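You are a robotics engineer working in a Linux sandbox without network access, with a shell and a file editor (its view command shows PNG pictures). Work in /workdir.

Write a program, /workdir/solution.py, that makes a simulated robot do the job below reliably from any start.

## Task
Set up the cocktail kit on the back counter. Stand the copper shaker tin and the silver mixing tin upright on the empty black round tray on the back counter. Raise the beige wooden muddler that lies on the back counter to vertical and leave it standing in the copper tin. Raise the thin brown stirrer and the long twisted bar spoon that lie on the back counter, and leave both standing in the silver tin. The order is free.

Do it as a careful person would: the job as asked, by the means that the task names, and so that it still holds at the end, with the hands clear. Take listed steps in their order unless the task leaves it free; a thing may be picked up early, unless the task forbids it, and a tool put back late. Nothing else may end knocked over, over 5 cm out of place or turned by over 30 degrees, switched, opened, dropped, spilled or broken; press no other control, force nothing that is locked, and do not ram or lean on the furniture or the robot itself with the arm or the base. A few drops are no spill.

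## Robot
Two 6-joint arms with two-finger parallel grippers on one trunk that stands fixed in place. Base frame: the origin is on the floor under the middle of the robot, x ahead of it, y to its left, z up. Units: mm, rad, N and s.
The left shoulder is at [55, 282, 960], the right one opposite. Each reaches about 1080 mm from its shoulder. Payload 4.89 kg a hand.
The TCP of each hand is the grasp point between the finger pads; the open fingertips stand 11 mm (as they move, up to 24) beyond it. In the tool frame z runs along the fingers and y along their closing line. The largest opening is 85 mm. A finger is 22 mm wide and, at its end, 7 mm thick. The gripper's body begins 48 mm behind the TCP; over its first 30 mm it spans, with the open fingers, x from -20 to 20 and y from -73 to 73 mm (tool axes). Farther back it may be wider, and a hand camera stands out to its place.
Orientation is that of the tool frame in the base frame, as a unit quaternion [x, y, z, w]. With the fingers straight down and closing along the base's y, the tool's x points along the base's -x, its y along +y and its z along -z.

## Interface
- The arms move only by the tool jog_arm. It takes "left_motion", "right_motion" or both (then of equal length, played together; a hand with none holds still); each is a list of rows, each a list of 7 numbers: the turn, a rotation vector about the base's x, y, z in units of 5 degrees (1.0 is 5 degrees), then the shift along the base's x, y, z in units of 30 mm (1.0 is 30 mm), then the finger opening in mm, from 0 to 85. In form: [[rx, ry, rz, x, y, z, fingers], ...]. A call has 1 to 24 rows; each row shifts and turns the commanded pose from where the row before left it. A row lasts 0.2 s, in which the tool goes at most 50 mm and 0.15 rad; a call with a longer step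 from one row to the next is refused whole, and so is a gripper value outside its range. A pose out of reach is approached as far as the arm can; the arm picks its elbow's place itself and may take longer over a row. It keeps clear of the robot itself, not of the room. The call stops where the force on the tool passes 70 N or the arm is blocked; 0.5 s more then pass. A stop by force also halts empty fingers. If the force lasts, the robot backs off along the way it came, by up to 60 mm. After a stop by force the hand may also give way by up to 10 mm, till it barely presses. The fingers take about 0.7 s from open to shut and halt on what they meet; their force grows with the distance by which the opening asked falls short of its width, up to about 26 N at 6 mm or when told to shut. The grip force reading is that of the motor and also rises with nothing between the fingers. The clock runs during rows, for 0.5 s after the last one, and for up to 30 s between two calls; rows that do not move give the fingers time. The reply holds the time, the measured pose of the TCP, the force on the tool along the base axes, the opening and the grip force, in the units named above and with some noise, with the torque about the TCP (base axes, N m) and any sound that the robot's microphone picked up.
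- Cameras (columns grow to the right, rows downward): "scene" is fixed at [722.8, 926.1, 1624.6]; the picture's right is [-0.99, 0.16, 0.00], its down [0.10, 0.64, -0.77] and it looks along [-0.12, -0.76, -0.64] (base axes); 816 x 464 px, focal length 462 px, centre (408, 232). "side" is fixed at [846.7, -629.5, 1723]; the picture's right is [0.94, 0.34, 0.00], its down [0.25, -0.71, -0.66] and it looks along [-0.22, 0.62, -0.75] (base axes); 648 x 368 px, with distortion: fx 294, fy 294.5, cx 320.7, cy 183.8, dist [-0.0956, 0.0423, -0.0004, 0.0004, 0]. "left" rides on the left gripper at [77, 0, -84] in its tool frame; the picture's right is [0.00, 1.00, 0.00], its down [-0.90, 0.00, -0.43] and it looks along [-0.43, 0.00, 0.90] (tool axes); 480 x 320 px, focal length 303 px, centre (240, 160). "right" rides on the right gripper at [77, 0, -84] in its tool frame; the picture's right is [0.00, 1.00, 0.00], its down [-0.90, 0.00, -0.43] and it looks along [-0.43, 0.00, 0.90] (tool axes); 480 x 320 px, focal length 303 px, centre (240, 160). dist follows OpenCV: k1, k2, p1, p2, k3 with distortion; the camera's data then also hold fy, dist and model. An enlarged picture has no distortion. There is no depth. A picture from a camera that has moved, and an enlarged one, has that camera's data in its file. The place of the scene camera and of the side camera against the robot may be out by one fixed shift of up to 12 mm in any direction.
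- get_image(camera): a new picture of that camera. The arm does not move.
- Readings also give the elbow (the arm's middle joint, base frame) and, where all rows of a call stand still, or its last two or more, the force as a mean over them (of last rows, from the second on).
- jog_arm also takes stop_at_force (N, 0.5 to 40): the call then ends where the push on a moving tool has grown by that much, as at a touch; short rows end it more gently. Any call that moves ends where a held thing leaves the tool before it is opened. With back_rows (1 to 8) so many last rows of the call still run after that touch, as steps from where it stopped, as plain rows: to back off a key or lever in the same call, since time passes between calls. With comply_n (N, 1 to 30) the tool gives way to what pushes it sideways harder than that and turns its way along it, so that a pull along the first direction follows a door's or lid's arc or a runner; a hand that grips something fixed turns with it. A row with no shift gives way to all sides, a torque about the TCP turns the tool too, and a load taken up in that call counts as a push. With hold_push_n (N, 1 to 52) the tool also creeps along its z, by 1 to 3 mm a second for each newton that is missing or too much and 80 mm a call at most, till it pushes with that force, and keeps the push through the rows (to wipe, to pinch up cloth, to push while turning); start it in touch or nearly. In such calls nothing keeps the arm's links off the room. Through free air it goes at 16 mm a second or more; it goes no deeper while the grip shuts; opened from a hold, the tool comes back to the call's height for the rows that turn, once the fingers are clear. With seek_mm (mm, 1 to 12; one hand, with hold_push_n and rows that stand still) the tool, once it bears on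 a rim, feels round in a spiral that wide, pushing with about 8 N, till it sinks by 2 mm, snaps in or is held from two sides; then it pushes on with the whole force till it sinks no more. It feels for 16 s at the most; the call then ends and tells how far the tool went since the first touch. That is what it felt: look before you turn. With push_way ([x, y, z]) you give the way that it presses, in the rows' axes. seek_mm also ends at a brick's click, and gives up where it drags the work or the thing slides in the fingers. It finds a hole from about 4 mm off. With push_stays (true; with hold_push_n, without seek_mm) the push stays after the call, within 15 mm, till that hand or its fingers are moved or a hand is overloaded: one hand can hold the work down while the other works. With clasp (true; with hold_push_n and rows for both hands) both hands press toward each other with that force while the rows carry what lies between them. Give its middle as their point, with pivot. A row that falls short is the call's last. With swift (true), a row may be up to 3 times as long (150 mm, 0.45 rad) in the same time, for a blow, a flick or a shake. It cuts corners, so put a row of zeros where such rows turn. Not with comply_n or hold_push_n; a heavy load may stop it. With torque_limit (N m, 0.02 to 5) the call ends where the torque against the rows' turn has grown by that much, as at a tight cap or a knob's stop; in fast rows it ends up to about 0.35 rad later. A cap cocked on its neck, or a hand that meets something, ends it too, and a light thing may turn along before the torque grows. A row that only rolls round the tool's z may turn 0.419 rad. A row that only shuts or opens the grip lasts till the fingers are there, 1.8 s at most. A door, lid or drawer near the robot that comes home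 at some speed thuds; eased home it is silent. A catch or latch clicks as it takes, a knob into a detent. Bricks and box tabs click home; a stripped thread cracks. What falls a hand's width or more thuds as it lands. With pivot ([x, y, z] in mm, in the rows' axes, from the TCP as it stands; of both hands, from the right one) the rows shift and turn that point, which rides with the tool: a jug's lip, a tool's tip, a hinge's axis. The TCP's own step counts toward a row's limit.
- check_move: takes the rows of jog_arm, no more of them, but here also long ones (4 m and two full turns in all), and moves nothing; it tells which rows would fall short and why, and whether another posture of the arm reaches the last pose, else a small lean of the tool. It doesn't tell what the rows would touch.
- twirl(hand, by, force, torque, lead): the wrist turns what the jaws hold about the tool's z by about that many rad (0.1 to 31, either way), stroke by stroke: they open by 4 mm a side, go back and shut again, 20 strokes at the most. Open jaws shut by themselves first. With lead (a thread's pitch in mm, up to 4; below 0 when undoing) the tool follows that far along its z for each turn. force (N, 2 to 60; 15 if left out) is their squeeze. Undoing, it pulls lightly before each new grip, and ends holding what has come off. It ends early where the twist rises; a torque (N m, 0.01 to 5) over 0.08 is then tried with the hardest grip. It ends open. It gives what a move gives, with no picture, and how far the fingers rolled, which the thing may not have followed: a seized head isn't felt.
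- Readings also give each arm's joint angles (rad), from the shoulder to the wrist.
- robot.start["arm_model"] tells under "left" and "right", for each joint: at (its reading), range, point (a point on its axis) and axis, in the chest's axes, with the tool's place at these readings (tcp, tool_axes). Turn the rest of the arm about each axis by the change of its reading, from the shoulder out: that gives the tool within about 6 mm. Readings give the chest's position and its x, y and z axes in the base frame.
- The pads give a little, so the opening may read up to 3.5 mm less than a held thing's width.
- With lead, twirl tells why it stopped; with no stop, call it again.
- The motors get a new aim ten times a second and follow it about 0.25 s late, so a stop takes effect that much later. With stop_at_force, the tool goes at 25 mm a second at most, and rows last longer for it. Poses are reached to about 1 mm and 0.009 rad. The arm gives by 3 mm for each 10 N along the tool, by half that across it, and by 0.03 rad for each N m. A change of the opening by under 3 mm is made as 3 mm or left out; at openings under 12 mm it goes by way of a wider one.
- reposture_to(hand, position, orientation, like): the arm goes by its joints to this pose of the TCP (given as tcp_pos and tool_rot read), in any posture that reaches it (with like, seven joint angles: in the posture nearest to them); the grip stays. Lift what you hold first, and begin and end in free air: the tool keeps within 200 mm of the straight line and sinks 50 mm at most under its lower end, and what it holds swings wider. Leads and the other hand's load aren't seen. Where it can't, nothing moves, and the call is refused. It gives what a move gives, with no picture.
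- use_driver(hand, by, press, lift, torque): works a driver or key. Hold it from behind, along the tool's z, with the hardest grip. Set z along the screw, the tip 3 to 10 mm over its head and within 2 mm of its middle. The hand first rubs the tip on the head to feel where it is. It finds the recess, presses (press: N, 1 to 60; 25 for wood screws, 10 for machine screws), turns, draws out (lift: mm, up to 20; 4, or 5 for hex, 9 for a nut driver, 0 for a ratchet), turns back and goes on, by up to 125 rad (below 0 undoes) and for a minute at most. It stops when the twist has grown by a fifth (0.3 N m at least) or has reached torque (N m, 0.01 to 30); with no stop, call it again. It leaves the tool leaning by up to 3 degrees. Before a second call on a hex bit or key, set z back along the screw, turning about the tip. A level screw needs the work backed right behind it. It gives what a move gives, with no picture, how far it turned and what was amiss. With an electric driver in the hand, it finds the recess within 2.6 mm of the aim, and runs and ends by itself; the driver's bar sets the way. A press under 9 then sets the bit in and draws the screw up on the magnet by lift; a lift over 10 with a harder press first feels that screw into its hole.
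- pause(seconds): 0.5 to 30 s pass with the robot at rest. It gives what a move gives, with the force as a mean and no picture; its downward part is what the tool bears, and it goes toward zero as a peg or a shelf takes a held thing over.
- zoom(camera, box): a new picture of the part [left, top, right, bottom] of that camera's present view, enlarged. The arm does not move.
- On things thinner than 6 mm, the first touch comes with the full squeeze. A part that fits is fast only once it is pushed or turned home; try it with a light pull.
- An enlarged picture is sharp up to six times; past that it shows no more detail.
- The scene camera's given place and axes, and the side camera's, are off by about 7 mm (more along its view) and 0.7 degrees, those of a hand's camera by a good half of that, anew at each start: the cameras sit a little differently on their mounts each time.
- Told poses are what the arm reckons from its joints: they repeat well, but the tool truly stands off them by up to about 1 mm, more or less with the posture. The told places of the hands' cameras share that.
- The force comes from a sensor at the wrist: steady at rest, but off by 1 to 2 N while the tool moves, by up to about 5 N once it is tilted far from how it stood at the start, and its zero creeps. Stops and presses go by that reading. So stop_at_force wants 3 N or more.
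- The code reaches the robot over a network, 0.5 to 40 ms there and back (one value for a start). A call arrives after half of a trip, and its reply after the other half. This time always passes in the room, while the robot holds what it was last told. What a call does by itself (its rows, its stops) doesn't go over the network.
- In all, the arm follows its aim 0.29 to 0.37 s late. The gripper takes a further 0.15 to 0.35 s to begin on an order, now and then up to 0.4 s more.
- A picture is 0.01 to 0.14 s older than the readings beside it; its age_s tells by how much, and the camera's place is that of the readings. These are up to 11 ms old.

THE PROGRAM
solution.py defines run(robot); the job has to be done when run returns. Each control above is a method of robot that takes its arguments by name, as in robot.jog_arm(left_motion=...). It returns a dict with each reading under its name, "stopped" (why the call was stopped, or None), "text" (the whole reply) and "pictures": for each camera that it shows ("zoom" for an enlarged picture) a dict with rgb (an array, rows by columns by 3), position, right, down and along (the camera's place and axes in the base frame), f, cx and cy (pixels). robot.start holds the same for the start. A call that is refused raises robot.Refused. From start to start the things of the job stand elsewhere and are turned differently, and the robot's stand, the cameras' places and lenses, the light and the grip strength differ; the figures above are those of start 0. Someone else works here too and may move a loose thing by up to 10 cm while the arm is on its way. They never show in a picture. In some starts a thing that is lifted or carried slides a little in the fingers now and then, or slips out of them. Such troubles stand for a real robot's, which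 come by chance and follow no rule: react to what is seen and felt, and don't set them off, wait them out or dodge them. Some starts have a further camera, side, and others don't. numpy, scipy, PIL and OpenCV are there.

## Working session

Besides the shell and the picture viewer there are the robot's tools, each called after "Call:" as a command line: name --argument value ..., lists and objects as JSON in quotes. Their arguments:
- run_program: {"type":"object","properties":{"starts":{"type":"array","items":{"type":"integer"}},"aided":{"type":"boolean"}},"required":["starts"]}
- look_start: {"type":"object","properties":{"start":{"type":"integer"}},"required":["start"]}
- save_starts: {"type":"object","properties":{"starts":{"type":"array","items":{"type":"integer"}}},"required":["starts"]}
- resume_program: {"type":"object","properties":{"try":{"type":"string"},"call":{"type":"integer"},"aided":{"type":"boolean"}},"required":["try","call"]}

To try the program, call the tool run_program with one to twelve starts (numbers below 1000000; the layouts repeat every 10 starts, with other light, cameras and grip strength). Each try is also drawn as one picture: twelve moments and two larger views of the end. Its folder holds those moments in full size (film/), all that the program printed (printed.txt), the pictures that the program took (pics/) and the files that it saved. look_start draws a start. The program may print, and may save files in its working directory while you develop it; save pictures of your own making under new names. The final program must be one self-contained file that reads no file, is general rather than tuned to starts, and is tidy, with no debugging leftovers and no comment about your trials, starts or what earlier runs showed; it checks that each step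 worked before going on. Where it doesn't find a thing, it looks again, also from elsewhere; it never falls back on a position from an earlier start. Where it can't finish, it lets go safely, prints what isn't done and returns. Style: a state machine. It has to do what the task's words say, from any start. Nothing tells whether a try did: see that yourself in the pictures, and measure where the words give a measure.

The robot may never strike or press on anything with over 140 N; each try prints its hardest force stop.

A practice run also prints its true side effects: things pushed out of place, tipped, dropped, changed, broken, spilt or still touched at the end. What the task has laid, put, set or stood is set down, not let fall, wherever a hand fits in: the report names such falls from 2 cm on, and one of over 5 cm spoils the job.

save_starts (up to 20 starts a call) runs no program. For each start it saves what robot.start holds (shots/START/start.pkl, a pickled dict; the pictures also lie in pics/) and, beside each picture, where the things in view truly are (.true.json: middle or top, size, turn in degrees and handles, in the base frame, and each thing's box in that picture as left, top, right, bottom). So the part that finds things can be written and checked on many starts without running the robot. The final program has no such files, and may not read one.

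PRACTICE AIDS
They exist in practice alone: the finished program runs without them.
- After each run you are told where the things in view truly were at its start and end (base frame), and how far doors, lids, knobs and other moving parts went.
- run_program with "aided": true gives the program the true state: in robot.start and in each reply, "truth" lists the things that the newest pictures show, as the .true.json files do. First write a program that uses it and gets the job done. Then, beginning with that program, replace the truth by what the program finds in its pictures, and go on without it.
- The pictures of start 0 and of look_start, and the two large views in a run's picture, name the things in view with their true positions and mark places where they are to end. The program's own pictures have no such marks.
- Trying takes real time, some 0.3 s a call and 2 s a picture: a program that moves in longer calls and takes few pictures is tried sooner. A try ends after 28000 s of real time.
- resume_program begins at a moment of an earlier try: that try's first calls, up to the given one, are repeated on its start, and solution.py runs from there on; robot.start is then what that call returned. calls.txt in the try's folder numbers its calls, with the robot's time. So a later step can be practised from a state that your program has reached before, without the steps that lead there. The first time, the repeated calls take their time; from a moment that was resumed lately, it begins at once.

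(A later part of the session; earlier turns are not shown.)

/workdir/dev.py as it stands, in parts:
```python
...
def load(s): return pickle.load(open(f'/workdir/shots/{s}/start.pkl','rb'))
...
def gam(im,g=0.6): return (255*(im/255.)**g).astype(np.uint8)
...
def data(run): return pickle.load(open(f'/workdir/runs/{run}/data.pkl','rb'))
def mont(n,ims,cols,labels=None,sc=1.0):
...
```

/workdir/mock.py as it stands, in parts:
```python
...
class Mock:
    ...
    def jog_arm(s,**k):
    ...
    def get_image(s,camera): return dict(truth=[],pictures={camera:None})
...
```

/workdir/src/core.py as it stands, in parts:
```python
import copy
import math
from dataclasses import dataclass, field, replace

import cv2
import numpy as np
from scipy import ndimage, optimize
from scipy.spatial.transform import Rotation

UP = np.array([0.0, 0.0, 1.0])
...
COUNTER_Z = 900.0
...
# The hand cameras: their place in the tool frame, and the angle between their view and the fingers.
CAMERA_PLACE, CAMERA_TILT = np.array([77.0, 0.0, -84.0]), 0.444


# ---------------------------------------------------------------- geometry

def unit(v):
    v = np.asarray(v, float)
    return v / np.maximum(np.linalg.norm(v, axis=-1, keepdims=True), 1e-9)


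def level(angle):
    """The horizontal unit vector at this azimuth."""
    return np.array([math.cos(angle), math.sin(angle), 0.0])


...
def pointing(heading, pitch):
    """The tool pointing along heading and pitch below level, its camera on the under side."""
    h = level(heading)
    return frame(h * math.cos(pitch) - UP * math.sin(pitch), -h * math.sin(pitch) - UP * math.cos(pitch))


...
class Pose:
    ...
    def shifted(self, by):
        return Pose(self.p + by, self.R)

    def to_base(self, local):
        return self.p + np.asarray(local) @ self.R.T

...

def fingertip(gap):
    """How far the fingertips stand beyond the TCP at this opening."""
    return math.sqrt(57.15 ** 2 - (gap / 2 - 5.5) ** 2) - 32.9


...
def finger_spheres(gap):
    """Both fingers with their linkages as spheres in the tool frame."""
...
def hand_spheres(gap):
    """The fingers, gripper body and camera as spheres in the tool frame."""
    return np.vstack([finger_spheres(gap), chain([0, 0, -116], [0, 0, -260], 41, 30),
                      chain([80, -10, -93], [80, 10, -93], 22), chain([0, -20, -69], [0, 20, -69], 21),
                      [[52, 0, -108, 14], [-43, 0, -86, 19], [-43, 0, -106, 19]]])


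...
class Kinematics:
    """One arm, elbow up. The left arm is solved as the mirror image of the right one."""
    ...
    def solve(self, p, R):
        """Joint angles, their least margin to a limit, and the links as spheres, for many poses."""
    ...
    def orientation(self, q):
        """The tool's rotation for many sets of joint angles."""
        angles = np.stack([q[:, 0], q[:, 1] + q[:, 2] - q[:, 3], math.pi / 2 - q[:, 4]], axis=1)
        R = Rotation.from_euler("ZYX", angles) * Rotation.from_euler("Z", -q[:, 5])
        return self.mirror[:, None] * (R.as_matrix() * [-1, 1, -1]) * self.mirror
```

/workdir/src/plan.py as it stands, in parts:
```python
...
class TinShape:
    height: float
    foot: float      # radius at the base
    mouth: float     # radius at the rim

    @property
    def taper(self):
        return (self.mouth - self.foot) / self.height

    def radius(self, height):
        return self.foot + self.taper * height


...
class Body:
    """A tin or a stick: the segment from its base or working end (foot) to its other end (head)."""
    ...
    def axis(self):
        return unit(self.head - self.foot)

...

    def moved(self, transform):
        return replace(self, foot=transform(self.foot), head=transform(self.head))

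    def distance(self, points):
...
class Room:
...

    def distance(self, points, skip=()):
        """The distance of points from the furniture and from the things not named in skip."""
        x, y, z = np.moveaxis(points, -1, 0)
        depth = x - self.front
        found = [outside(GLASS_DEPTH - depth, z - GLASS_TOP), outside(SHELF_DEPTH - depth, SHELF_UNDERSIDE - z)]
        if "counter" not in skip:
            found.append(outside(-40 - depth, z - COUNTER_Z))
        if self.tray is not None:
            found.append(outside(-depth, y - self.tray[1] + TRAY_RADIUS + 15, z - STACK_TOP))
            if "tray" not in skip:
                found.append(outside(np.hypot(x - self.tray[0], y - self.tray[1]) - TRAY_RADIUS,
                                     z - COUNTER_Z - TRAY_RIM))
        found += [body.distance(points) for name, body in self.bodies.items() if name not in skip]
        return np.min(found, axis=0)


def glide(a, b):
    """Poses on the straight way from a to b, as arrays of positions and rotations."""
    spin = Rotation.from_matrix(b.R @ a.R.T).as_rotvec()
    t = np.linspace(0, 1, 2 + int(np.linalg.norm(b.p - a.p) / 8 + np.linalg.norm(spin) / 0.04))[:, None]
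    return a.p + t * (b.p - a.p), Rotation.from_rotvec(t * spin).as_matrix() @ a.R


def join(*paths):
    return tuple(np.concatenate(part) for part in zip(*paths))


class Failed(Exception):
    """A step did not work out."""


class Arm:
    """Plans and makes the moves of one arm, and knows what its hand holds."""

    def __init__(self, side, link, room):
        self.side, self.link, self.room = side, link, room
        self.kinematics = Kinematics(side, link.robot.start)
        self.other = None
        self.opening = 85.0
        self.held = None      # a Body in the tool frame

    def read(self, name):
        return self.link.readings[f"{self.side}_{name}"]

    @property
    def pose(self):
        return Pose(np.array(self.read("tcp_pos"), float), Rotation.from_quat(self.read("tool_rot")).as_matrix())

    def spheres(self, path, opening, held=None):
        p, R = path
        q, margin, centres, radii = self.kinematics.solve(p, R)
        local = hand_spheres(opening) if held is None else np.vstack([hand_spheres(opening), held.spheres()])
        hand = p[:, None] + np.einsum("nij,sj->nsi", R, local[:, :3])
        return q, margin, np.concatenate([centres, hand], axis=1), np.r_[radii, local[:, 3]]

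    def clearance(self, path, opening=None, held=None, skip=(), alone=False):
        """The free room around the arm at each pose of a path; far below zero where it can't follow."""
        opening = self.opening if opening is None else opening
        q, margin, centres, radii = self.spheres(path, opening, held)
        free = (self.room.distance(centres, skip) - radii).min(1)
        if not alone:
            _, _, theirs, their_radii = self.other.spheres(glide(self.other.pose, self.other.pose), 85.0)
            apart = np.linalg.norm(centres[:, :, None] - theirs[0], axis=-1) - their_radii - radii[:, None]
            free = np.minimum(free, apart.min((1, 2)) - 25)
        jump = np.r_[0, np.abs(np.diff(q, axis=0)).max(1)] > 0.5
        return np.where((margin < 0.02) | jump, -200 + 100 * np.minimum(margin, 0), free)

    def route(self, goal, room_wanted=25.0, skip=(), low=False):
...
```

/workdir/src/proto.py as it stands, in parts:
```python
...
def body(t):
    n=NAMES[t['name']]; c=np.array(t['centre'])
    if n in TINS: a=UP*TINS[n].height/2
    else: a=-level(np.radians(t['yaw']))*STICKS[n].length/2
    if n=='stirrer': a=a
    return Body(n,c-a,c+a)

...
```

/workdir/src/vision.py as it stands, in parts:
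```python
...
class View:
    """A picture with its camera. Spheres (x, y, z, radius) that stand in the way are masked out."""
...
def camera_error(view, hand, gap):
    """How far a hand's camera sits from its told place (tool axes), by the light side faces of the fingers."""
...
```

View /workdir/runs/005_start0/film.png

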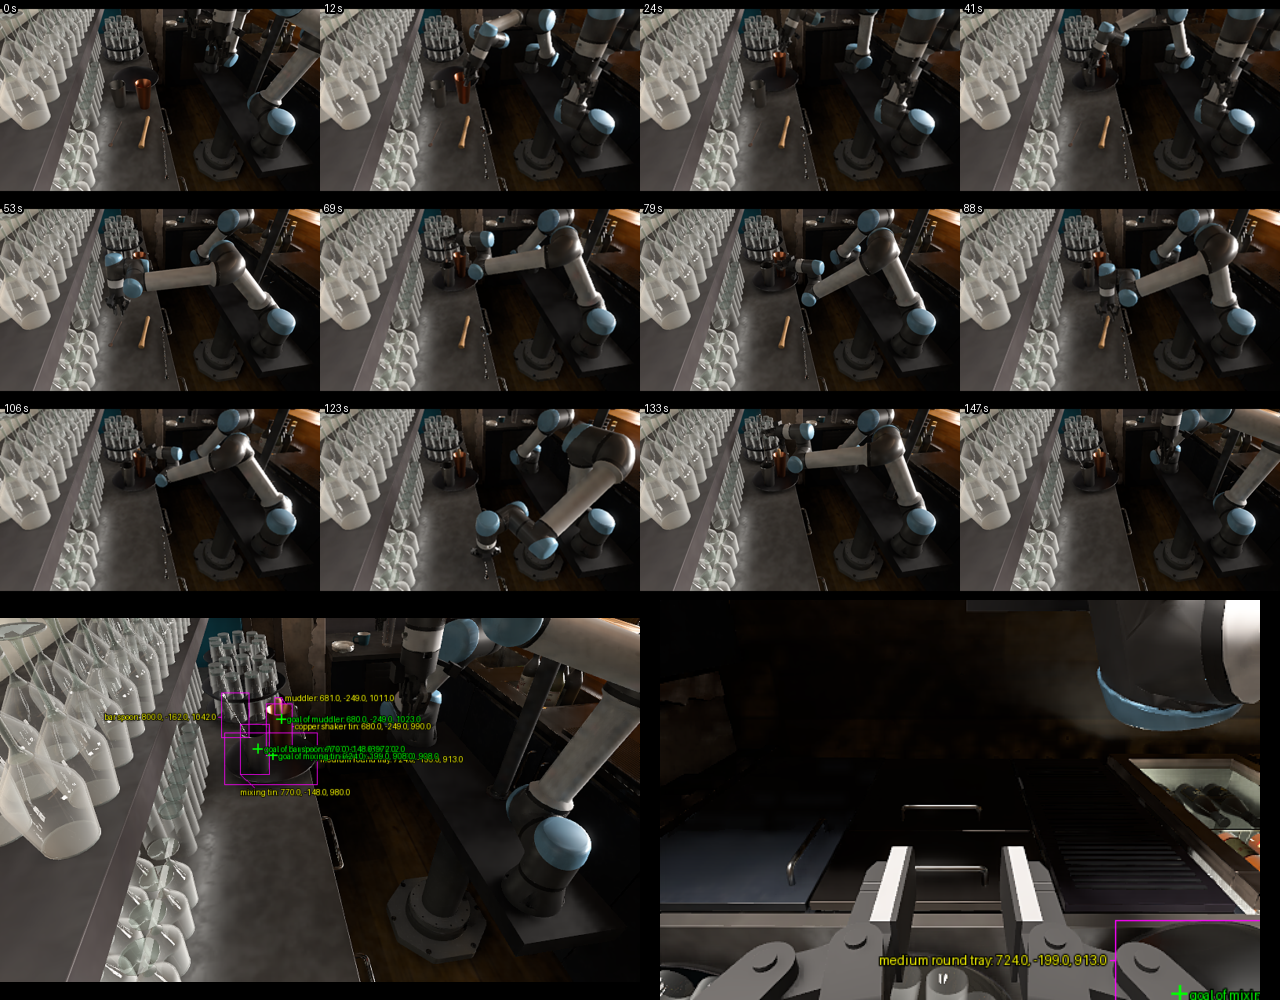

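```bash
cd /workdir; cat t3.py; cat t4.py; cat src/exp1.py; python3 - <<'E'
import pickle
for s in range(1,11):
    d=pickle.load(open(f'runs/006_start{s}/data.pkl','rb'))
    print(s,[(i,x['tag'],x['cam'][0],(x['cur'] or '')[:3]) for i,x in enumerate(d) if x['tag'] in('above','in','done','final','empty')])
E
```

```text
from ev import *
ims=[];lab=[]
print([find_front(startviews(s))-FR[s%10] for s in range(20)])
for s in range(1,11):
    D=data(f'006_start{s}'); K=D[0]['known']; F=FR[s%10]; room=Room(F); t0=time.time()
    V=[cview(d,s) for d in D[:4]]
    room.tray=find_tray(V,room.places(6)); out=[(room.tray-K['medium round tray']['centre'][:2]).round()]
    for n in TINS:
        r=find_standing_tin([v.without(room.bodies.values()) for v in V],n,room,room.places(6)); room.bodies[n]=r.body; out+=[(r.body.foot-K[n]['centre'])[:2].round(),round(r.score,2)]
    for n in ('muddler','bar spoon','stirrer'):
        r=max([find_lying_stick(v.without(room.bodies.values(),F if STICKS[n].thin else None),n,room,room.places(2.5,v.eye,520)) for v in V],key=lambda r:r.score*r.seen**2); room.bodies[n]=r.body; out+=[err(r.body,tbody(K[n],n)),round(r.score,2)]
    print(s,*out,'%.1f'%(time.time()-t0))
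    for d in D:
        if d['tag'] in('done','final') and d['cam']=='right' and s in(3,4,5,10):
            v=cview2(d,s); im=gam(v.rgb); txt=f'{s}'
            for tn in TINS:
                r=find_standing_tin([v],tn,room,room.places(4,room.tray,150)); txt+=' %s%.2f'%(tn[0].upper(),r.score)
                if r.score>0.3:
                    for n in STICKS:
                        if STICKS[n].tin==tn:
                            q=find_stick_in_tin(v,n,r.body); txt+=' %s%.2f'%(n[0],q.score)
                            if q.score>0.3: draw(v,q.body,{'s':(0,255,0),'m':(0,0,255),'b':(255,0,0)}[n[0]],im)
            im[v.clear==0]//=2; ims.append(im); lab.append(txt)
mont('a',ims[:16],4,lab)
from ev import *
ims=[];lab=[]
for n in STICKS:
  print(n)
  for s in range(1,11):
    D=data(f'006_start{s}'); F=FR[s%10]; K=D[0]['known']; out=[]; t=time.time()
    for i in (0,2,3,1):
        v=cview(D[i],s).without([tbody(K[m],m) for m in list(TINS)+['muddler'] if m!=n],F if n!='muddler' else None)
        r=find_lying_stick(v,n,grid((F+5,F+320,2.5),(max(v.eye[1]-400,K['medium round tray']['centre'][1]-160),v.eye[1]+400,2.5),(900+STICKS[n].radius,950,100)))
        b,q,seen=r.body,r.score,r.seen
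        ok=np.linalg.norm(b.middle-K[n]['centre'])<100
        out.append('%.2f/%.1f %s'%(q,seen,err(b,tbody(K[n],n)) if ok else '--'))
        if not ok and q>0.3 and seen>0.5:
            im=gam(v.rgb); im[v.clear==0]//=2; cv2.line(im,*[tuple(v.project(p).astype(int).tolist()) for p in (b.foot,b.head)],(255,0,0)); ims.append(im); lab.append(f'{s} {i} {n} {q:.2f}')
    print(s,' | '.join(out),'%.1f'%(time.time()-t))
if ims: mont('a',ims[:12],4,lab)
def run(robot):
    link,room,L,Rr=setup(robot)
    b=room.bodies['stirrer']; first=True
    for th,dz,end,close in [(0,0.0,16,'0'),(0,-0.6,16,'0'),(0,0.6,16,'0'),(0,0.0,16,'2'),(0,0.0,16,'ramp'),(5,0.0,16,'0'),(5,-0.6,16,'0'),(10,0,16,'0'),(10,-0.6,16,'0'),(10,0.6,16,'0'),(-5,0,16,'0'),(5,0.6,16,'ramp'),(5,0.6,16,'2'),(0,0,30,'0')]:
        R=pointing(azimuth(b.axis),math.radians(90+th))
        pt=b.head-b.axis*end; pt[2]=COUNTER_Z+11*abs(math.sin(math.radians(th)))
        g=Pose(pt-R[:,2]*fingertip(24),R); L.opening=24.
        if first: L.travel(g.shifted(UP*40)); first=False
        L.slide(g.shifted(UP*8),15)
        f0=L.read('force')[2]
        L.feel(-UP*14,speed=1.0); z0=L.pose.p[2]
        if dz: L.slide(L.pose.shifted(UP*dz))
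        z1=L.pose.p[2]; f1=L.read('force')[2]
        if close=='ramp':
            for o in (18,14,10,6): L.fingers(o)
            L.fingers(0)
        else: L.fingers(float(close))
        z2=L.pose.p[2]; f2=L.read('force')[2]; g2=L.read('finger_gap'); gf=L.read('grip_force')
        p=L.pose
        s=L.follow(glide(p,p.shifted(UP*8)),4); g3=L.read('finger_gap')
        L.follow(glide(L.pose,Pose(np.r_[p.p[:2],z0+0.5],p.R)),4)
        L.fingers(24); L.slide(L.pose.shifted(UP*10))
        log(th,dz,end,close,'touch %.1f'%(z0-g.p[2]),'dz %.1f F %.1f'%(z1-z0,f1-f0),'closed dz %.1f F %.1f gap'%(z2-z0,f2-f0),g2,gf,'lifted',g3,'LOST' if s else '')
    robot.get_image(camera='left')
1 [(20, 'empty', 'r', 'sti'), (21, 'above', 'r', 'sti'), (22, 'in', 'r', 'sti'), (23, 'done', 'r', 'sti'), (24, 'done', 'l', 'sti'), (29, 'empty', 'r', 'mud')]
2 []
3 [(20, 'empty', 'r', 'sti'), (21, 'above', 'r', 'sti'), (22, 'in', 'r', 'sti'), (23, 'done', 'r', 'sti'), (24, 'done', 'l', 'sti'), (29, 'empty', 'r', 'mud'), (30, 'above', 'r', 'mud'), (31, 'in', 'r', 'mud'), (32, 'done', 'r', 'mud'), (33, 'done', 'l', 'mud'), (38, 'empty', 'r', 'bar'), (39, 'above', 'r', 'bar'), (40, 'in', 'r', 'bar'), (41, 'done', 'r', 'bar'), (42, 'done', 'l', 'bar'), (43, 'final', 'r', 'bar')]
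4 [(20, 'empty', 'r', 'sti'), (21, 'above', 'r', 'sti'), (22, 'in', 'r', 'sti'), (23, 'done', 'r', 'sti'), (24, 'done', 'l', 'sti'), (29, 'empty', 'r', 'mud'), (30, 'above', 'r', 'mud'), (31, 'in', 'r', 'mud'), (32, 'done', 'r', 'mud'), (33, 'done', 'l', 'mud'), (38, 'empty', 'r', 'bar'), (39, 'above', 'r', 'bar'), (40, 'in', 'r', 'bar'), (41, 'done', 'r', 'bar'), (42, 'done', 'l', 'bar'), (43, 'final', 'r', 'bar')]
5 [(20, 'empty', 'r', 'sti'), (21, 'above', 'r', 'sti'), (22, 'in', 'r', 'sti'), (23, 'done', 'r', 'sti'), (24, 'done', 'l', 'sti'), (29, 'empty', 'r', 'mud'), (30, 'above', 'r', 'mud'), (31, 'in', 'r', 'mud'), (32, 'done', 'r', 'mud'), (33, 'done', 'l', 'mud'), (38, 'empty', 'r', 'bar'), (39, 'above', 'r', 'bar'), (40, 'in', 'r', 'bar'), (41, 'done', 'r', 'bar'), (42, 'done', 'l', 'bar'), (43, 'final', 'r', 'bar')]
6 []
7 []
8 []
9 []
10 [(20, 'empty', 'r', 'sti'), (21, 'above', 'r', 'sti'), (22, 'in', 'r', 'sti'), (23, 'done', 'r', 'sti'), (24, 'done', 'l', 'sti'), (29, 'empty', 'r', 'mud'), (30, 'above', 'r', 'mud'), (31, 'in', 'r', 'mud'), (32, 'done', 'r', 'mud'), (33, 'done', 'l', 'mud'), (38, 'empty', 'r', 'bar'), (39, 'above', 'r', 'bar'), (40, 'in', 'r', 'bar'), (41, 'done', 'r', 'bar'), (42, 'done', 'l', 'bar'), (43, 'final', 'r', 'bar')]
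```

```bash
cd /workdir; python3 - <<'E'
from ev import *
ims=[];lab=[]
for s in (3,5):
    D=data(f'006_start{s}')
    for i in (20,21,22,23,30,32,39,41,43):
        ims.append(gam(D[i]['pic']['rgb'])); lab.append(f"{s} {D[i]['tag']} {D[i]['cur']}")
mont('a',ims[:9],3,lab)
E
```

```text
(no output)
```

View /workdir/v/a.png

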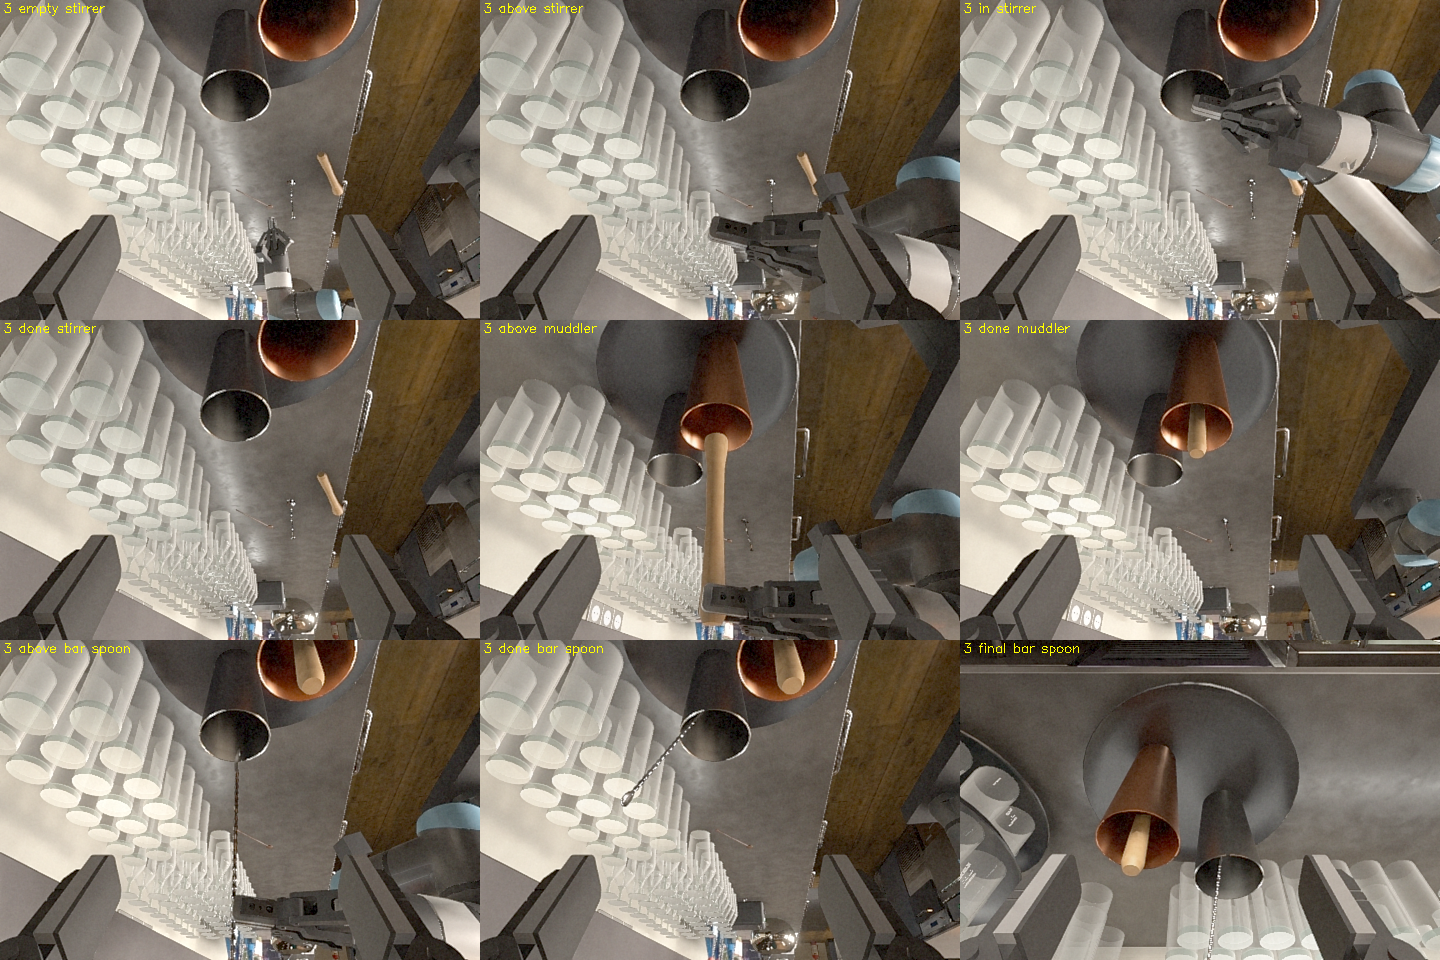

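```bash
cd /workdir; cp -r src src_v1; python3 - <<'E'
import re
p=open('src/plan.py').read()
head=p[:p.index('class Failed(Exception):')]
head=head.replace('''    def moved(self, transform):
        return replace(self, foot=transform(self.foot), head=transform(self.head))
''','''    @property
    def standing(self):
        return self.axis[2] > 0.7

    def moved(self, transform):
        return Body(self.name, transform(self.foot), transform(self.head))
''')
head=head.replace('''    def distance(self, points, skip=()):
        """The distance of points from the furniture''','''    def others(self, *names):
        return [body for name, body in self.bodies.items() if name not in names]

    def distance(self, points, skip=()):
        """The distance of points from the furniture''')
head=head.replace('''        found += [body.distance(points) for name, body in self.bodies.items() if name not in skip]
        return np.min(found, axis=0)''','''        return np.min(found + [body.distance(points) for body in self.others(*skip)], axis=0)''')
head=head.replace('''def join(*paths):
    return tuple(np.concatenate(part) for part in zip(*paths))


''','''def stay(pose):
    """The path that is only this pose."""
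    return pose.p[None], pose.R[None]


''')
tail='''class Failed(Exception):
    """A step did not work out."""


def choose(options, clearance, least, enough, purpose):
    """Of the (drawback, option) pairs, the option that best trades its drawback against its clearance."""
    best, best_merit = None, -math.inf
    for drawback, option in sorted(options, key=lambda pair: pair[0]):
        if enough - drawback <= best_merit:
            break
        free = min(clearance(option), enough)
        if free >= least and free - drawback > best_merit:
            best, best_merit = option, free - drawback
    if best is None:
        raise Failed(f"there is no room {purpose}")
    return best


class Link:
    """The connection to the robot, with its newest readings."""

    def __init__(self, robot):
        self.robot = robot
        self.readings = dict(robot.start)

    def jog(self, side, rows, **options):
        try:
            reply = self.robot.jog_arm(**{f"{side}_motion": rows}, **options)
        except self.robot.Refused as refusal:
            raise Failed(f"a move was refused: {refusal}") from None
        self.readings.update(reply)
        return reply["stopped"]

    def picture(self, camera):
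        return self.robot.get_image(camera=camera)["pictures"][camera]


class Arm:
    """Plans and makes the moves of one arm, looks with its camera, and knows what its hand holds."""

    def __init__(self, side, link, room):
        self.side, self.link, self.room = side, link, room
        self.kinematics = Kinematics(side, link.robot.start)
        self.other = None
        self.opening = OPEN
        self.held = None      # a Body in the tool frame
        self.camera_error = camera_error(View(link.robot.start["pictures"][side]), self.pose, self.gap)

    @property
    def pose(self):
        readings = self.link.readings
        return Pose(np.array(readings[f"{self.side}_tcp_pos"], float),
                    Rotation.from_quat(readings[f"{self.side}_tool_rot"]).as_matrix())

    @property
    def gap(self):
        return self.link.readings[f"{self.side}_finger_gap"]

    @property
    def home(self):
        """A pose that overlooks this arm's end of the counter and is out of the other arm's way."""
        return overlooking(self.room.front - 20, 460.0 if self.side == "left" else -260.0)

    def view(self, picture):
        """A picture of this hand's camera, with the fingers and the other arm masked out."""
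        hand, fingers = self.pose, finger_spheres(self.gap)
        _, _, centres, radii = self.other.spheres(stay(self.other.pose), self.other.gap)
        blockers = np.vstack([np.c_[hand.to_base(fingers[:, :3]), fingers[:, 3] + 2.5], np.c_[centres[0], radii + 3]])
        return View({**picture, "position": picture["position"] + hand.R @ self.camera_error}, blockers)

    def look(self):
        return self.view(self.link.picture(self.side))

    def spheres(self, path, opening, held=None):
        p, R = path
        q, margin, centres, radii = self.kinematics.solve(p, R)
        local = hand_spheres(opening) if held is None else np.vstack([hand_spheres(opening), held.spheres()])
        hand = p[:, None] + np.einsum("nij,sj->nsi", R, local[:, :3])
        return q, margin, np.concatenate([centres, hand], axis=1), np.r_[radii, local[:, 3]]

    def clearance(self, path, opening, held=None, skip=(), beside=None):
        """The free room at each pose of a path, with the other hand at beside; far below zero if out of reach."""
        q, margin, centres, radii = self.spheres(path, opening, held)
        _, _, theirs, their_radii = self.other.spheres(stay(beside or self.other.pose), OPEN, self.other.held)
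        apart = (cdist(centres.reshape(-1, 3), theirs[0]) - their_radii).min(1).reshape(centres.shape[:2])
        free = (np.minimum(self.room.distance(centres, skip), apart - 25) - radii).min(1)
        jump = np.r_[0, np.abs(np.diff(q, axis=0)).max(1)] > 0.5
        return np.where((margin < 0.02) | jump, -200 + 100 * np.minimum(margin, 0), free)

    def route(self, goal, room_wanted):
        """A short, low way to goal that keeps clear of everything, and keeps what is held over the counter."""
        start = self.pose
        q = np.vstack([self.kinematics.solve(*stay(end))[0] for end in (start, goal)])
        free_start, free_goal = (self.clearance(stay(end), self.opening, self.held)[0] for end in (start, goal))
        if free_goal < 0:
            raise Failed(f"the {self.side} arm has no room at {goal.p.round()}")

        def path_through(vias):
            knots = np.array([np.r_[start.p, 0], *vias, np.r_[goal.p, 1]])
            weight = np.r_[1, 1, 1, 200 * np.abs(q[1] - q[0])[3:].max()]
            s = np.r_[0, np.cumsum(np.linalg.norm(np.diff(knots, axis=0) * weight, axis=1) + 1e-6)]
            at = np.linspace(0, s[-1], 2 + int(s[-1] / 14))
            points = np.stack([np.interp(at, s, column) for column in knots.T], axis=1)
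            return (points[:, :3], self.kinematics.orientation(q[0] + points[:, 3:] * (q[1] - q[0]))), at

        def cost(vias):
            path, at = path_through(vias)
            needed = np.minimum(room_wanted, np.minimum(max(free_start, -20) + at / 8, free_goal + at[::-1] / 8) - 2)
            lack = max(float((needed - self.clearance(path, self.opening, self.held))[1:].max()), 0)
            risk = 0.0
            if self.held is not None:
                x, _, z = (path[0] + path[1] @ self.held.middle).T
                inside = np.minimum(self.room.front + 100, np.minimum(x[0] + at / 4, x[-1] + at[::-1] / 4))
                risk = max((inside - x).max() - 5, 0) + max(z.max() - max(z[0], z[-1]) - 5, 0)
            return at[-1] + 60 * lack + 5 * risk, lack, risk

        random = np.random.default_rng(1)
        best, (best_cost, lack, risk) = [], cost([])
        for trial in range(400):
            if lack == 0 and (trial >= 150 or not best and risk == 0):
                break
            spread = np.array([90.0, 90.0, 90.0 * (trial % 2), 0.3])
            if best and trial % 3:
                vias = best + random.normal(size=(2, 4)) * spread * 0.25
            else:
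                t = np.sort(random.random(2))[:, None]
                vias = np.c_[start.p + t * (goal.p - start.p), t] + random.normal(size=(2, 4)) * spread
            vias[:, 3] = np.sort(np.clip(vias[:, 3], 0, 1))
            if (new := cost(vias))[0] < best_cost:
                best, (best_cost, lack, risk) = list(vias), new
        if lack > 0.6 * room_wanted:
            raise Failed(f"the {self.side} arm finds no clear way to {goal.p.round()}")
        return path_through(best)[0]

    def rows(self, path, speed):
        """The rows that follow a path at speed (mm a row); faster moves ease in and out."""
        here = self.pose
        p, R = np.vstack([here.p, path[0][1:]]), Rotation.from_matrix(np.concatenate([here.R[None], path[1][1:]]))
        spins = (R[1:] * R[:-1].inv()).as_rotvec()
        effort = np.maximum(np.linalg.norm(np.diff(p, axis=0), axis=1) / speed,
                            np.linalg.norm(spins, axis=1) / min(0.13, speed / 250))
        s = np.r_[0, np.cumsum(effort + 1e-9)]
        pace = np.ones(math.ceil(s[-1]))
        if speed > 10 and s[-1] > 2:
            pace = np.r_[1 / 3, 2 / 3, pace[2:], 2 / 3, 1 / 3]
        index = np.interp(np.r_[0, np.cumsum(pace)] / pace.sum() * s[-1], s, np.arange(len(s)))
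        i = np.minimum(index.astype(int), len(s) - 2)
        part = (index - i)[:, None]
        points = p[i] + part * (p[i + 1] - p[i])
        turns = Rotation.from_rotvec(part * spins[i]) * R[i]
        steps = np.c_[np.degrees((turns[1:] * turns[:-1].inv()).as_rotvec()) / 5, np.diff(points, axis=0) / 30]
        return [[*map(float, step), self.opening] for step in steps]

    def follow(self, path, speed, **options):
        """Moves along a path; gives the reason if the move was stopped."""
        rows, stopped = self.rows(path, speed), None
        size = math.ceil(len(rows) / math.ceil(len(rows) / 24))
        for first in range(0, len(rows), size):
            stopped = self.link.jog(self.side, rows[first:first + size], **options)
            if self.held is not None and self.gap < EMPTY_GAP:
                raise Failed(f"the {self.held.name} slipped out of the fingers")
            if stopped:
                break
        return stopped

    def reach(self, goal, path, speed):
        stopped = self.follow(path, speed)
        if stopped or np.linalg.norm(self.pose.p - goal.p) > 8:
            raise Failed(f"the {self.side} arm did not get to {goal.p.round()}: {stopped}")

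    def slide(self, shift, speed=15.0):
        """Goes straight by shift."""
        goal = self.pose.shifted(shift)
        self.reach(goal, glide(self.pose, goal), speed)

    def travel(self, goal, speed=40.0, room_wanted=25.0):
        """Goes to goal around whatever is in the way, unless it is there already."""
        if len(glide(self.pose, goal)[0]) > 2 or np.linalg.norm(self.pose.p - goal.p) > 1.5 \\
                or abs(self.gap - self.opening) > 4 and self.held is None:
            self.reach(goal, self.route(goal, room_wanted), speed)

    def feel(self, shift, slowly):
        """Goes straight by shift, creeping over its last part, until something is touched; tells whether it was."""
        end = self.pose.shifted(shift)
        if np.linalg.norm(shift) > slowly + 1:
            if self.follow(glide(self.pose, end.shifted(-slowly * unit(shift))), 8.0, stop_at_force=4.5):
                return True
        return slowly > 0 and bool(self.follow(glide(self.pose, end), 1.2, stop_at_force=3.0))

    def fingers(self, opening):
        self.opening = float(opening)
        self.link.jog(self.side, [[0.0] * 6 + [self.opening]] * 3)
'''
open('src/plan.py','w').write(head+tail)

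c=open('src/core.py').read()
c=c.replace('''import copy
import math
from dataclasses import dataclass, field, replace
''','''import copy
import math
from collections import Counter
from dataclasses import dataclass, field
from enum import Enum, auto
''').replace('''from scipy import ndimage, optimize
''','''from scipy import ndimage
from scipy.spatial.distance import cdist
''')
c=c.replace('''CAMERA_PLACE, CAMERA_TILT = np.array([77.0, 0.0, -84.0]), 0.444
''','''CAMERA_PLACE, CAMERA_TILT = np.array([77.0, 0.0, -84.0]), 0.444

# The fingers: their widest opening, and the gap below which they hold nothing.
OPEN, EMPTY_GAP = 85.0, 1.5
''')
c=c.replace('''def fingertip(gap):''','''def overlooking(x, y, heading=0.0):
    """A pose high over the counter from which the hand's camera sees its whole depth."""
    return Pose(np.array([x, y, COUNTER_Z + 340]), pointing(heading, 1.36))


def watching(target, heading, distance, height):
    """The pose whose camera looks at target along heading, from this distance and this height over it."""
    R = pointing(heading, math.atan2(height, distance) + CAMERA_TILT - 0.16)
    return Pose(target - distance * level(heading) + height * UP - R @ CAMERA_PLACE, R)


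def fingertip(gap):''')
open('src/core.py','w').write(c)
E
cat runs/006_start1/printed.txt | grep -v MOVED | sed -n '/== muddler/,$p' | cut -c1-200 | head -30; cat runs/006_start9/printed.txt | grep -v MOVED | sed -n '/== copper/,$p' | cut -c1-200 | head -40; grep -h -A3 "pic left near" runs/006_start[345]/printed.txt | grep -v MOVED | cut -c1-120 | head -40
```

```text
== muddler
watch [  80. 1340.  280.   33.]
  104.0 r 6 [ 565.9 -568.4 1307.1] F [-0.7, -1.2, 0.4] gap 84.7 0.0  nt 0 
[ 5.   0.  32.8]
  107.6 l 14 [ 587.   353.2 1011.8] F [-0.4, 1.4, -0.1] gap 85.3 0.1  nt 0 
   pic left hover nt 0 
   pic scene hover nt 0 
[ 5.   0.  32.8]
  109.5 l 2 [586.7 353.1 961.7] F [0.1, 1.3, 0.6] gap 50.3 0.1  nt 0 
   pic left near nt 0 
  111.2 l 5 [586.8 353.4 927.4] F [0.8, 1.7, 1.2] gap 50.3 0.0  nt 0 
  113.5 l 13 [587.2 353.4 922.7] F [0.5, 1.6, 1.2] gap 50.3 0.0 stopped in row 9 (left hand): the force on the tool changed by as much as was asked; the commanded pose now li nt 0 
  114.4 l 1 [587.2 353.2 924.8] F [0.1, 1.7, 0.9] gap 50.3 0.0  nt 0 
  116.3 l 3 [586.9 353.3 925.8] F [0.4, 2.2, 2.5] gap 22.4 43.7  nt 0 
  118.2 l 6 [586.8 353.4 965.2] F [0.1, 0.8, -1.1] gap 22.4 43.1  nt 0 
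   pic left lifted nt 0 
   pic right empty nt 0 
[-0.52 56.49  0.09]
  121.1 l 15 [ 587.9  235.5 1027.8] F [0.8, 1.5, -0.1] gap 0.0 35.8 stopped in row 6 (left hand): the held thing left the tool; the commanded pose is now the measured one nt 0 
FAILED the left arm was stopped: stopped in row 6 (left hand): the held thing left the tool; the commanded pose is now the measured one
  123.0 l 3 [ 587.8  235.1 1028.1] F [0.9, 1.7, 0.1] gap 50.0 0.0  nt 0 
  124.1 l 2 [ 587.8  235.1 1057.7] F [0.6, 1.4, -0.4] gap 50.0 0.2  nt 0 
  127.0 l 11 [ 480.   200.4 1239.9] F [0.1, 1.6, -0.5] gap 50.0 0.0  nt 0 
   pic left failed nt 0 
   pic scene failed nt 0 
== muddler
watch [  80. 1340.  280.   33.]
  128.0 r 1 [ 566.  -568.4 1307. ] F [-1.0, 0.1, 0.1] gap 84.7 0.1  nt 0 
Traceback (most recent call last):
== copper tin
[46.5   0.35  1.13  1.  ]
  13.8 r 6 [ 597.6    7.5 1149.9] F [-0.6, -0.4, 0.9] gap 85.3 0.0  nt 0 
   pic right hover nt 0 
   pic scene hover nt 0 
[46.5   0.35  1.13  1.  ]
  15.7 r 1 [ 598.1    8.5 1114.3] F [-0.6, -0.3, 1.0] gap 35.6 0.0  nt 0 
   pic right near nt 0 
  17.5 r 6 [ 598.7    8.  1059.4] F [-0.4, -0.1, 1.1] gap 35.6 0.0  nt 0 
  19.7 r 3 [ 598.8    8.  1059.5] F [0.0, -0.3, 1.1] gap 7.3 44.1  nt 0 
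  21.6 r 5 [ 598.5    8.2 1104.1] F [-0.1, 0.0, -1.3] gap 3.9 40.9  nt 0 
   pic right lifted nt 0 
  25.0 r 14 [ 604.5 -282.9 1104.8] F [-0.7, 1.4, 0.5] gap 5.2 41.8  nt 0 
   pic right carried nt 0 
  26.1 r 4 [ 604.7 -283.4 1080. ] F [-0.5, 0.2, 0.6] gap 0.0 35.3 stopped in row 4 (right hand): the held thing left the tool; the commanded pose is now the measured one nt 0 
FAILED the right arm was stopped: stopped in row 4 (right hand): the held thing left the tool; the commanded pose is now the measured one
  27.9 r 3 [ 604.7 -283.4 1080. ] F [-0.5, 0.1, 0.7] gap 35.9 0.0  nt 0 
  29.5 r 5 [ 604.3 -283.5 1150. ] F [-0.6, 0.6, 1.0] gap 35.9 0.0  nt 0 
  31.7 r 8 [ 480.4 -100.1 1240.3] F [0.3, -0.1, 0.4] gap 35.9 0.0  nt 10 ([-84.0, -115.0, 307.0], [626.0, -216.0, 958.0], -141.0, 97)
   pic right failed nt 10 ([626.0, -216.0, 958.0], -141.0, 97)
   pic scene failed nt 10 ([626.0, -216.0, 958.0], -141.0, 97)
== copper tin
[52.21  0.35  1.13  1.  ]
  34.0 r 7 [ 609.3 -176.8 1122.1] F [-0.6, -0.1, 1.1] gap 85.3 0.1  nt 0 
   pic right hover nt 0 
   pic scene hover nt 0 
[52.21  0.35  1.13  1.  ]
  35.8 r 1 [ 609.1 -176.7 1087.8] F [-0.6, -0.4, 0.8] gap 36.4 0.1  nt 0 
   pic right near nt 0 
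  37.6 r 6 [ 609.3 -176.8 1032.3] F [-0.9, -0.3, 1.1] gap 36.4 0.0  nt 0 
  39.4 r 3 [ 609.3 -176.8 1032.3] F [-1.0, -0.1, 0.7] gap 0.0 35.6  nt 0 
  41.0 r 5 [ 608.8 -176.7 1077.8] F [-0.5, -0.1, 0.7] gap 0.0 35.4  nt 0 
   pic right lifted nt 0 
  43.6 r 10 [ 622.2 -350.6 1103.4] F [-0.5, 0.3, 0.7] gap 0.0 35.9  nt 0 
   pic right carried nt 0 
  45.0 r 4 [ 621.8 -350.5 1073.6] F [-1.0, 0.4, 1.2] gap 0.0 35.5  nt 0 
  48.5 r 14 [ 622.2 -350.5 1058.3] F [-0.2, -0.6, 0.6] gap 0.0 35.6  nt 0 
  50.3 r 3 [ 622.2 -350.5 1058.2] F [-0.5, 0.0, 0.9] gap 29.9 0.2  nt 0 
  52.3 r 7 [ 621.6 -350.8 1128.4] F [-0.6, -0.2, 0.6] gap 29.9 0.0  nt 0 
  54.7 r 9 [ 480.6 -149.9 1240.1] F [-0.6, 0.0, -0.1] gap 85.3 0.0  nt 10 ([-84.0, -65.0, 306.0], [626.0, -216.0, 958.0], -141.0, 97)
   pic left near nt 0 
  72.7 l 5 [712.8 426.5 930.8] F [-0.3, -0.4, 0.7] gap 25.7 0.1  nt 0 
  74.8 l 13 [713.2 426.6 925.2] F [-0.1, -1.3, 0.0] gap 25.7 0.2 stopped in row 8 (left hand): the force on the tool cha
  75.7 l 1 [712.9 426.3 926.2] F [-0.3, -1.4, 0.6] gap 25.7 0.0  nt 0 
--
   pic left near nt 0 
  109.2 l 5 [560.6 153.3 927.6] F [-0.6, -1.1, 0.5] gap 49.9 0.1  nt 0 
  111.5 l 13 [560.6 152.9 922.3] F [-0.6, -1.5, 0.5] gap 49.9 0.5 stopped in row 9 (left hand): the force on the tool ch
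  112.4 l 1 [560.7 152.9 924.2] F [-0.6, -1.6, -0.2] gap 49.9 0.0  nt 0 
--
   pic left near nt 0 
  147.0 l 5 [642.1 449.8 930.8] F [-0.4, -1.9, 1.0] gap 25.7 0.0  nt 0 
  149.4 l 13 [642.5 450.1 925.2] F [-0.7, -1.0, 1.5] gap 25.9 0.1 stopped in row 10 (left hand): the force on the tool c
  150.3 l 1 [642.3 449.9 926.1] F [0.0, -1.1, 0.7] gap 25.9 0.0  nt 0 
--
   pic left near nt 0 
  74.0 l 5 [752.3 286.1 929.9] F [0.0, 0.3, -0.1] gap 26.0 0.0  nt 0 
  76.4 l 13 [752.2 286.  924.7] F [-0.1, 0.4, 0.5] gap 26.0 0.0 stopped in row 9 (left hand): the force on the tool chan
  77.3 l 1 [752.1 286.2 925.6] F [0.4, 0.1, -0.2] gap 26.0 0.0  nt 0 
--
   pic left near nt 16 ([585.0, 434.0, 914.0], 108.0, 0)
--
   pic left near nt 0 
  153.5 l 5 [638.3 201.1 930.2] F [0.1, 0.0, 0.1] gap 26.4 0.0  nt 0 
  155.7 l 13 [638.3 201.1 924.7] F [0.1, 0.0, 0.1] gap 26.4 0.0 stopped in row 8 (left hand): the force on the tool chan
  156.6 l 1 [638.3 201.  925.8] F [0.3, -0.2, -0.4] gap 26.4 0.1  nt 0 
--
   pic left near nt 0 
  72.7 l 5 [770.2 229.3 930. ] F [-0.3, -0.6, 0.0] gap 26.0 0.1  nt 0 
  75.1 l 13 [770.2 228.9 924.4] F [-0.7, 0.0, 0.7] gap 26.0 0.1 stopped in row 9 (left hand): the force on the tool chan
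  75.9 l 1 [770.4 228.8 925.4] F [-0.8, -0.3, 0.4] gap 26.0 0.1  nt 0 
--
   pic left near nt 0 
  110.9 l 5 [536.7 244.8 927.5] F [-0.3, -0.1, 0.0] gap 50.5 0.1  nt 0 
  113.4 l 13 [537.  244.9 920.6] F [-0.5, -0.6, 0.7] gap 50.5 0.0 stopped in row 10 (left hand): the force on the tool c
  114.2 l 1 [536.9 244.9 922.6] F [-0.6, -0.1, -0.2] gap 50.5 0.1  nt 0 
--
   pic left near nt 0 
  149.3 l 5 [737.8 435.8 930.6] F [-1.0, 0.0, 0.3] gap 25.5 0.0  nt 0 
  152.0 l 13 [737.7 435.7 924.3] F [-0.8, -0.4, 0.4] gap 25.5 0.1 stopped in row 11 (left hand): the force on the tool c
```

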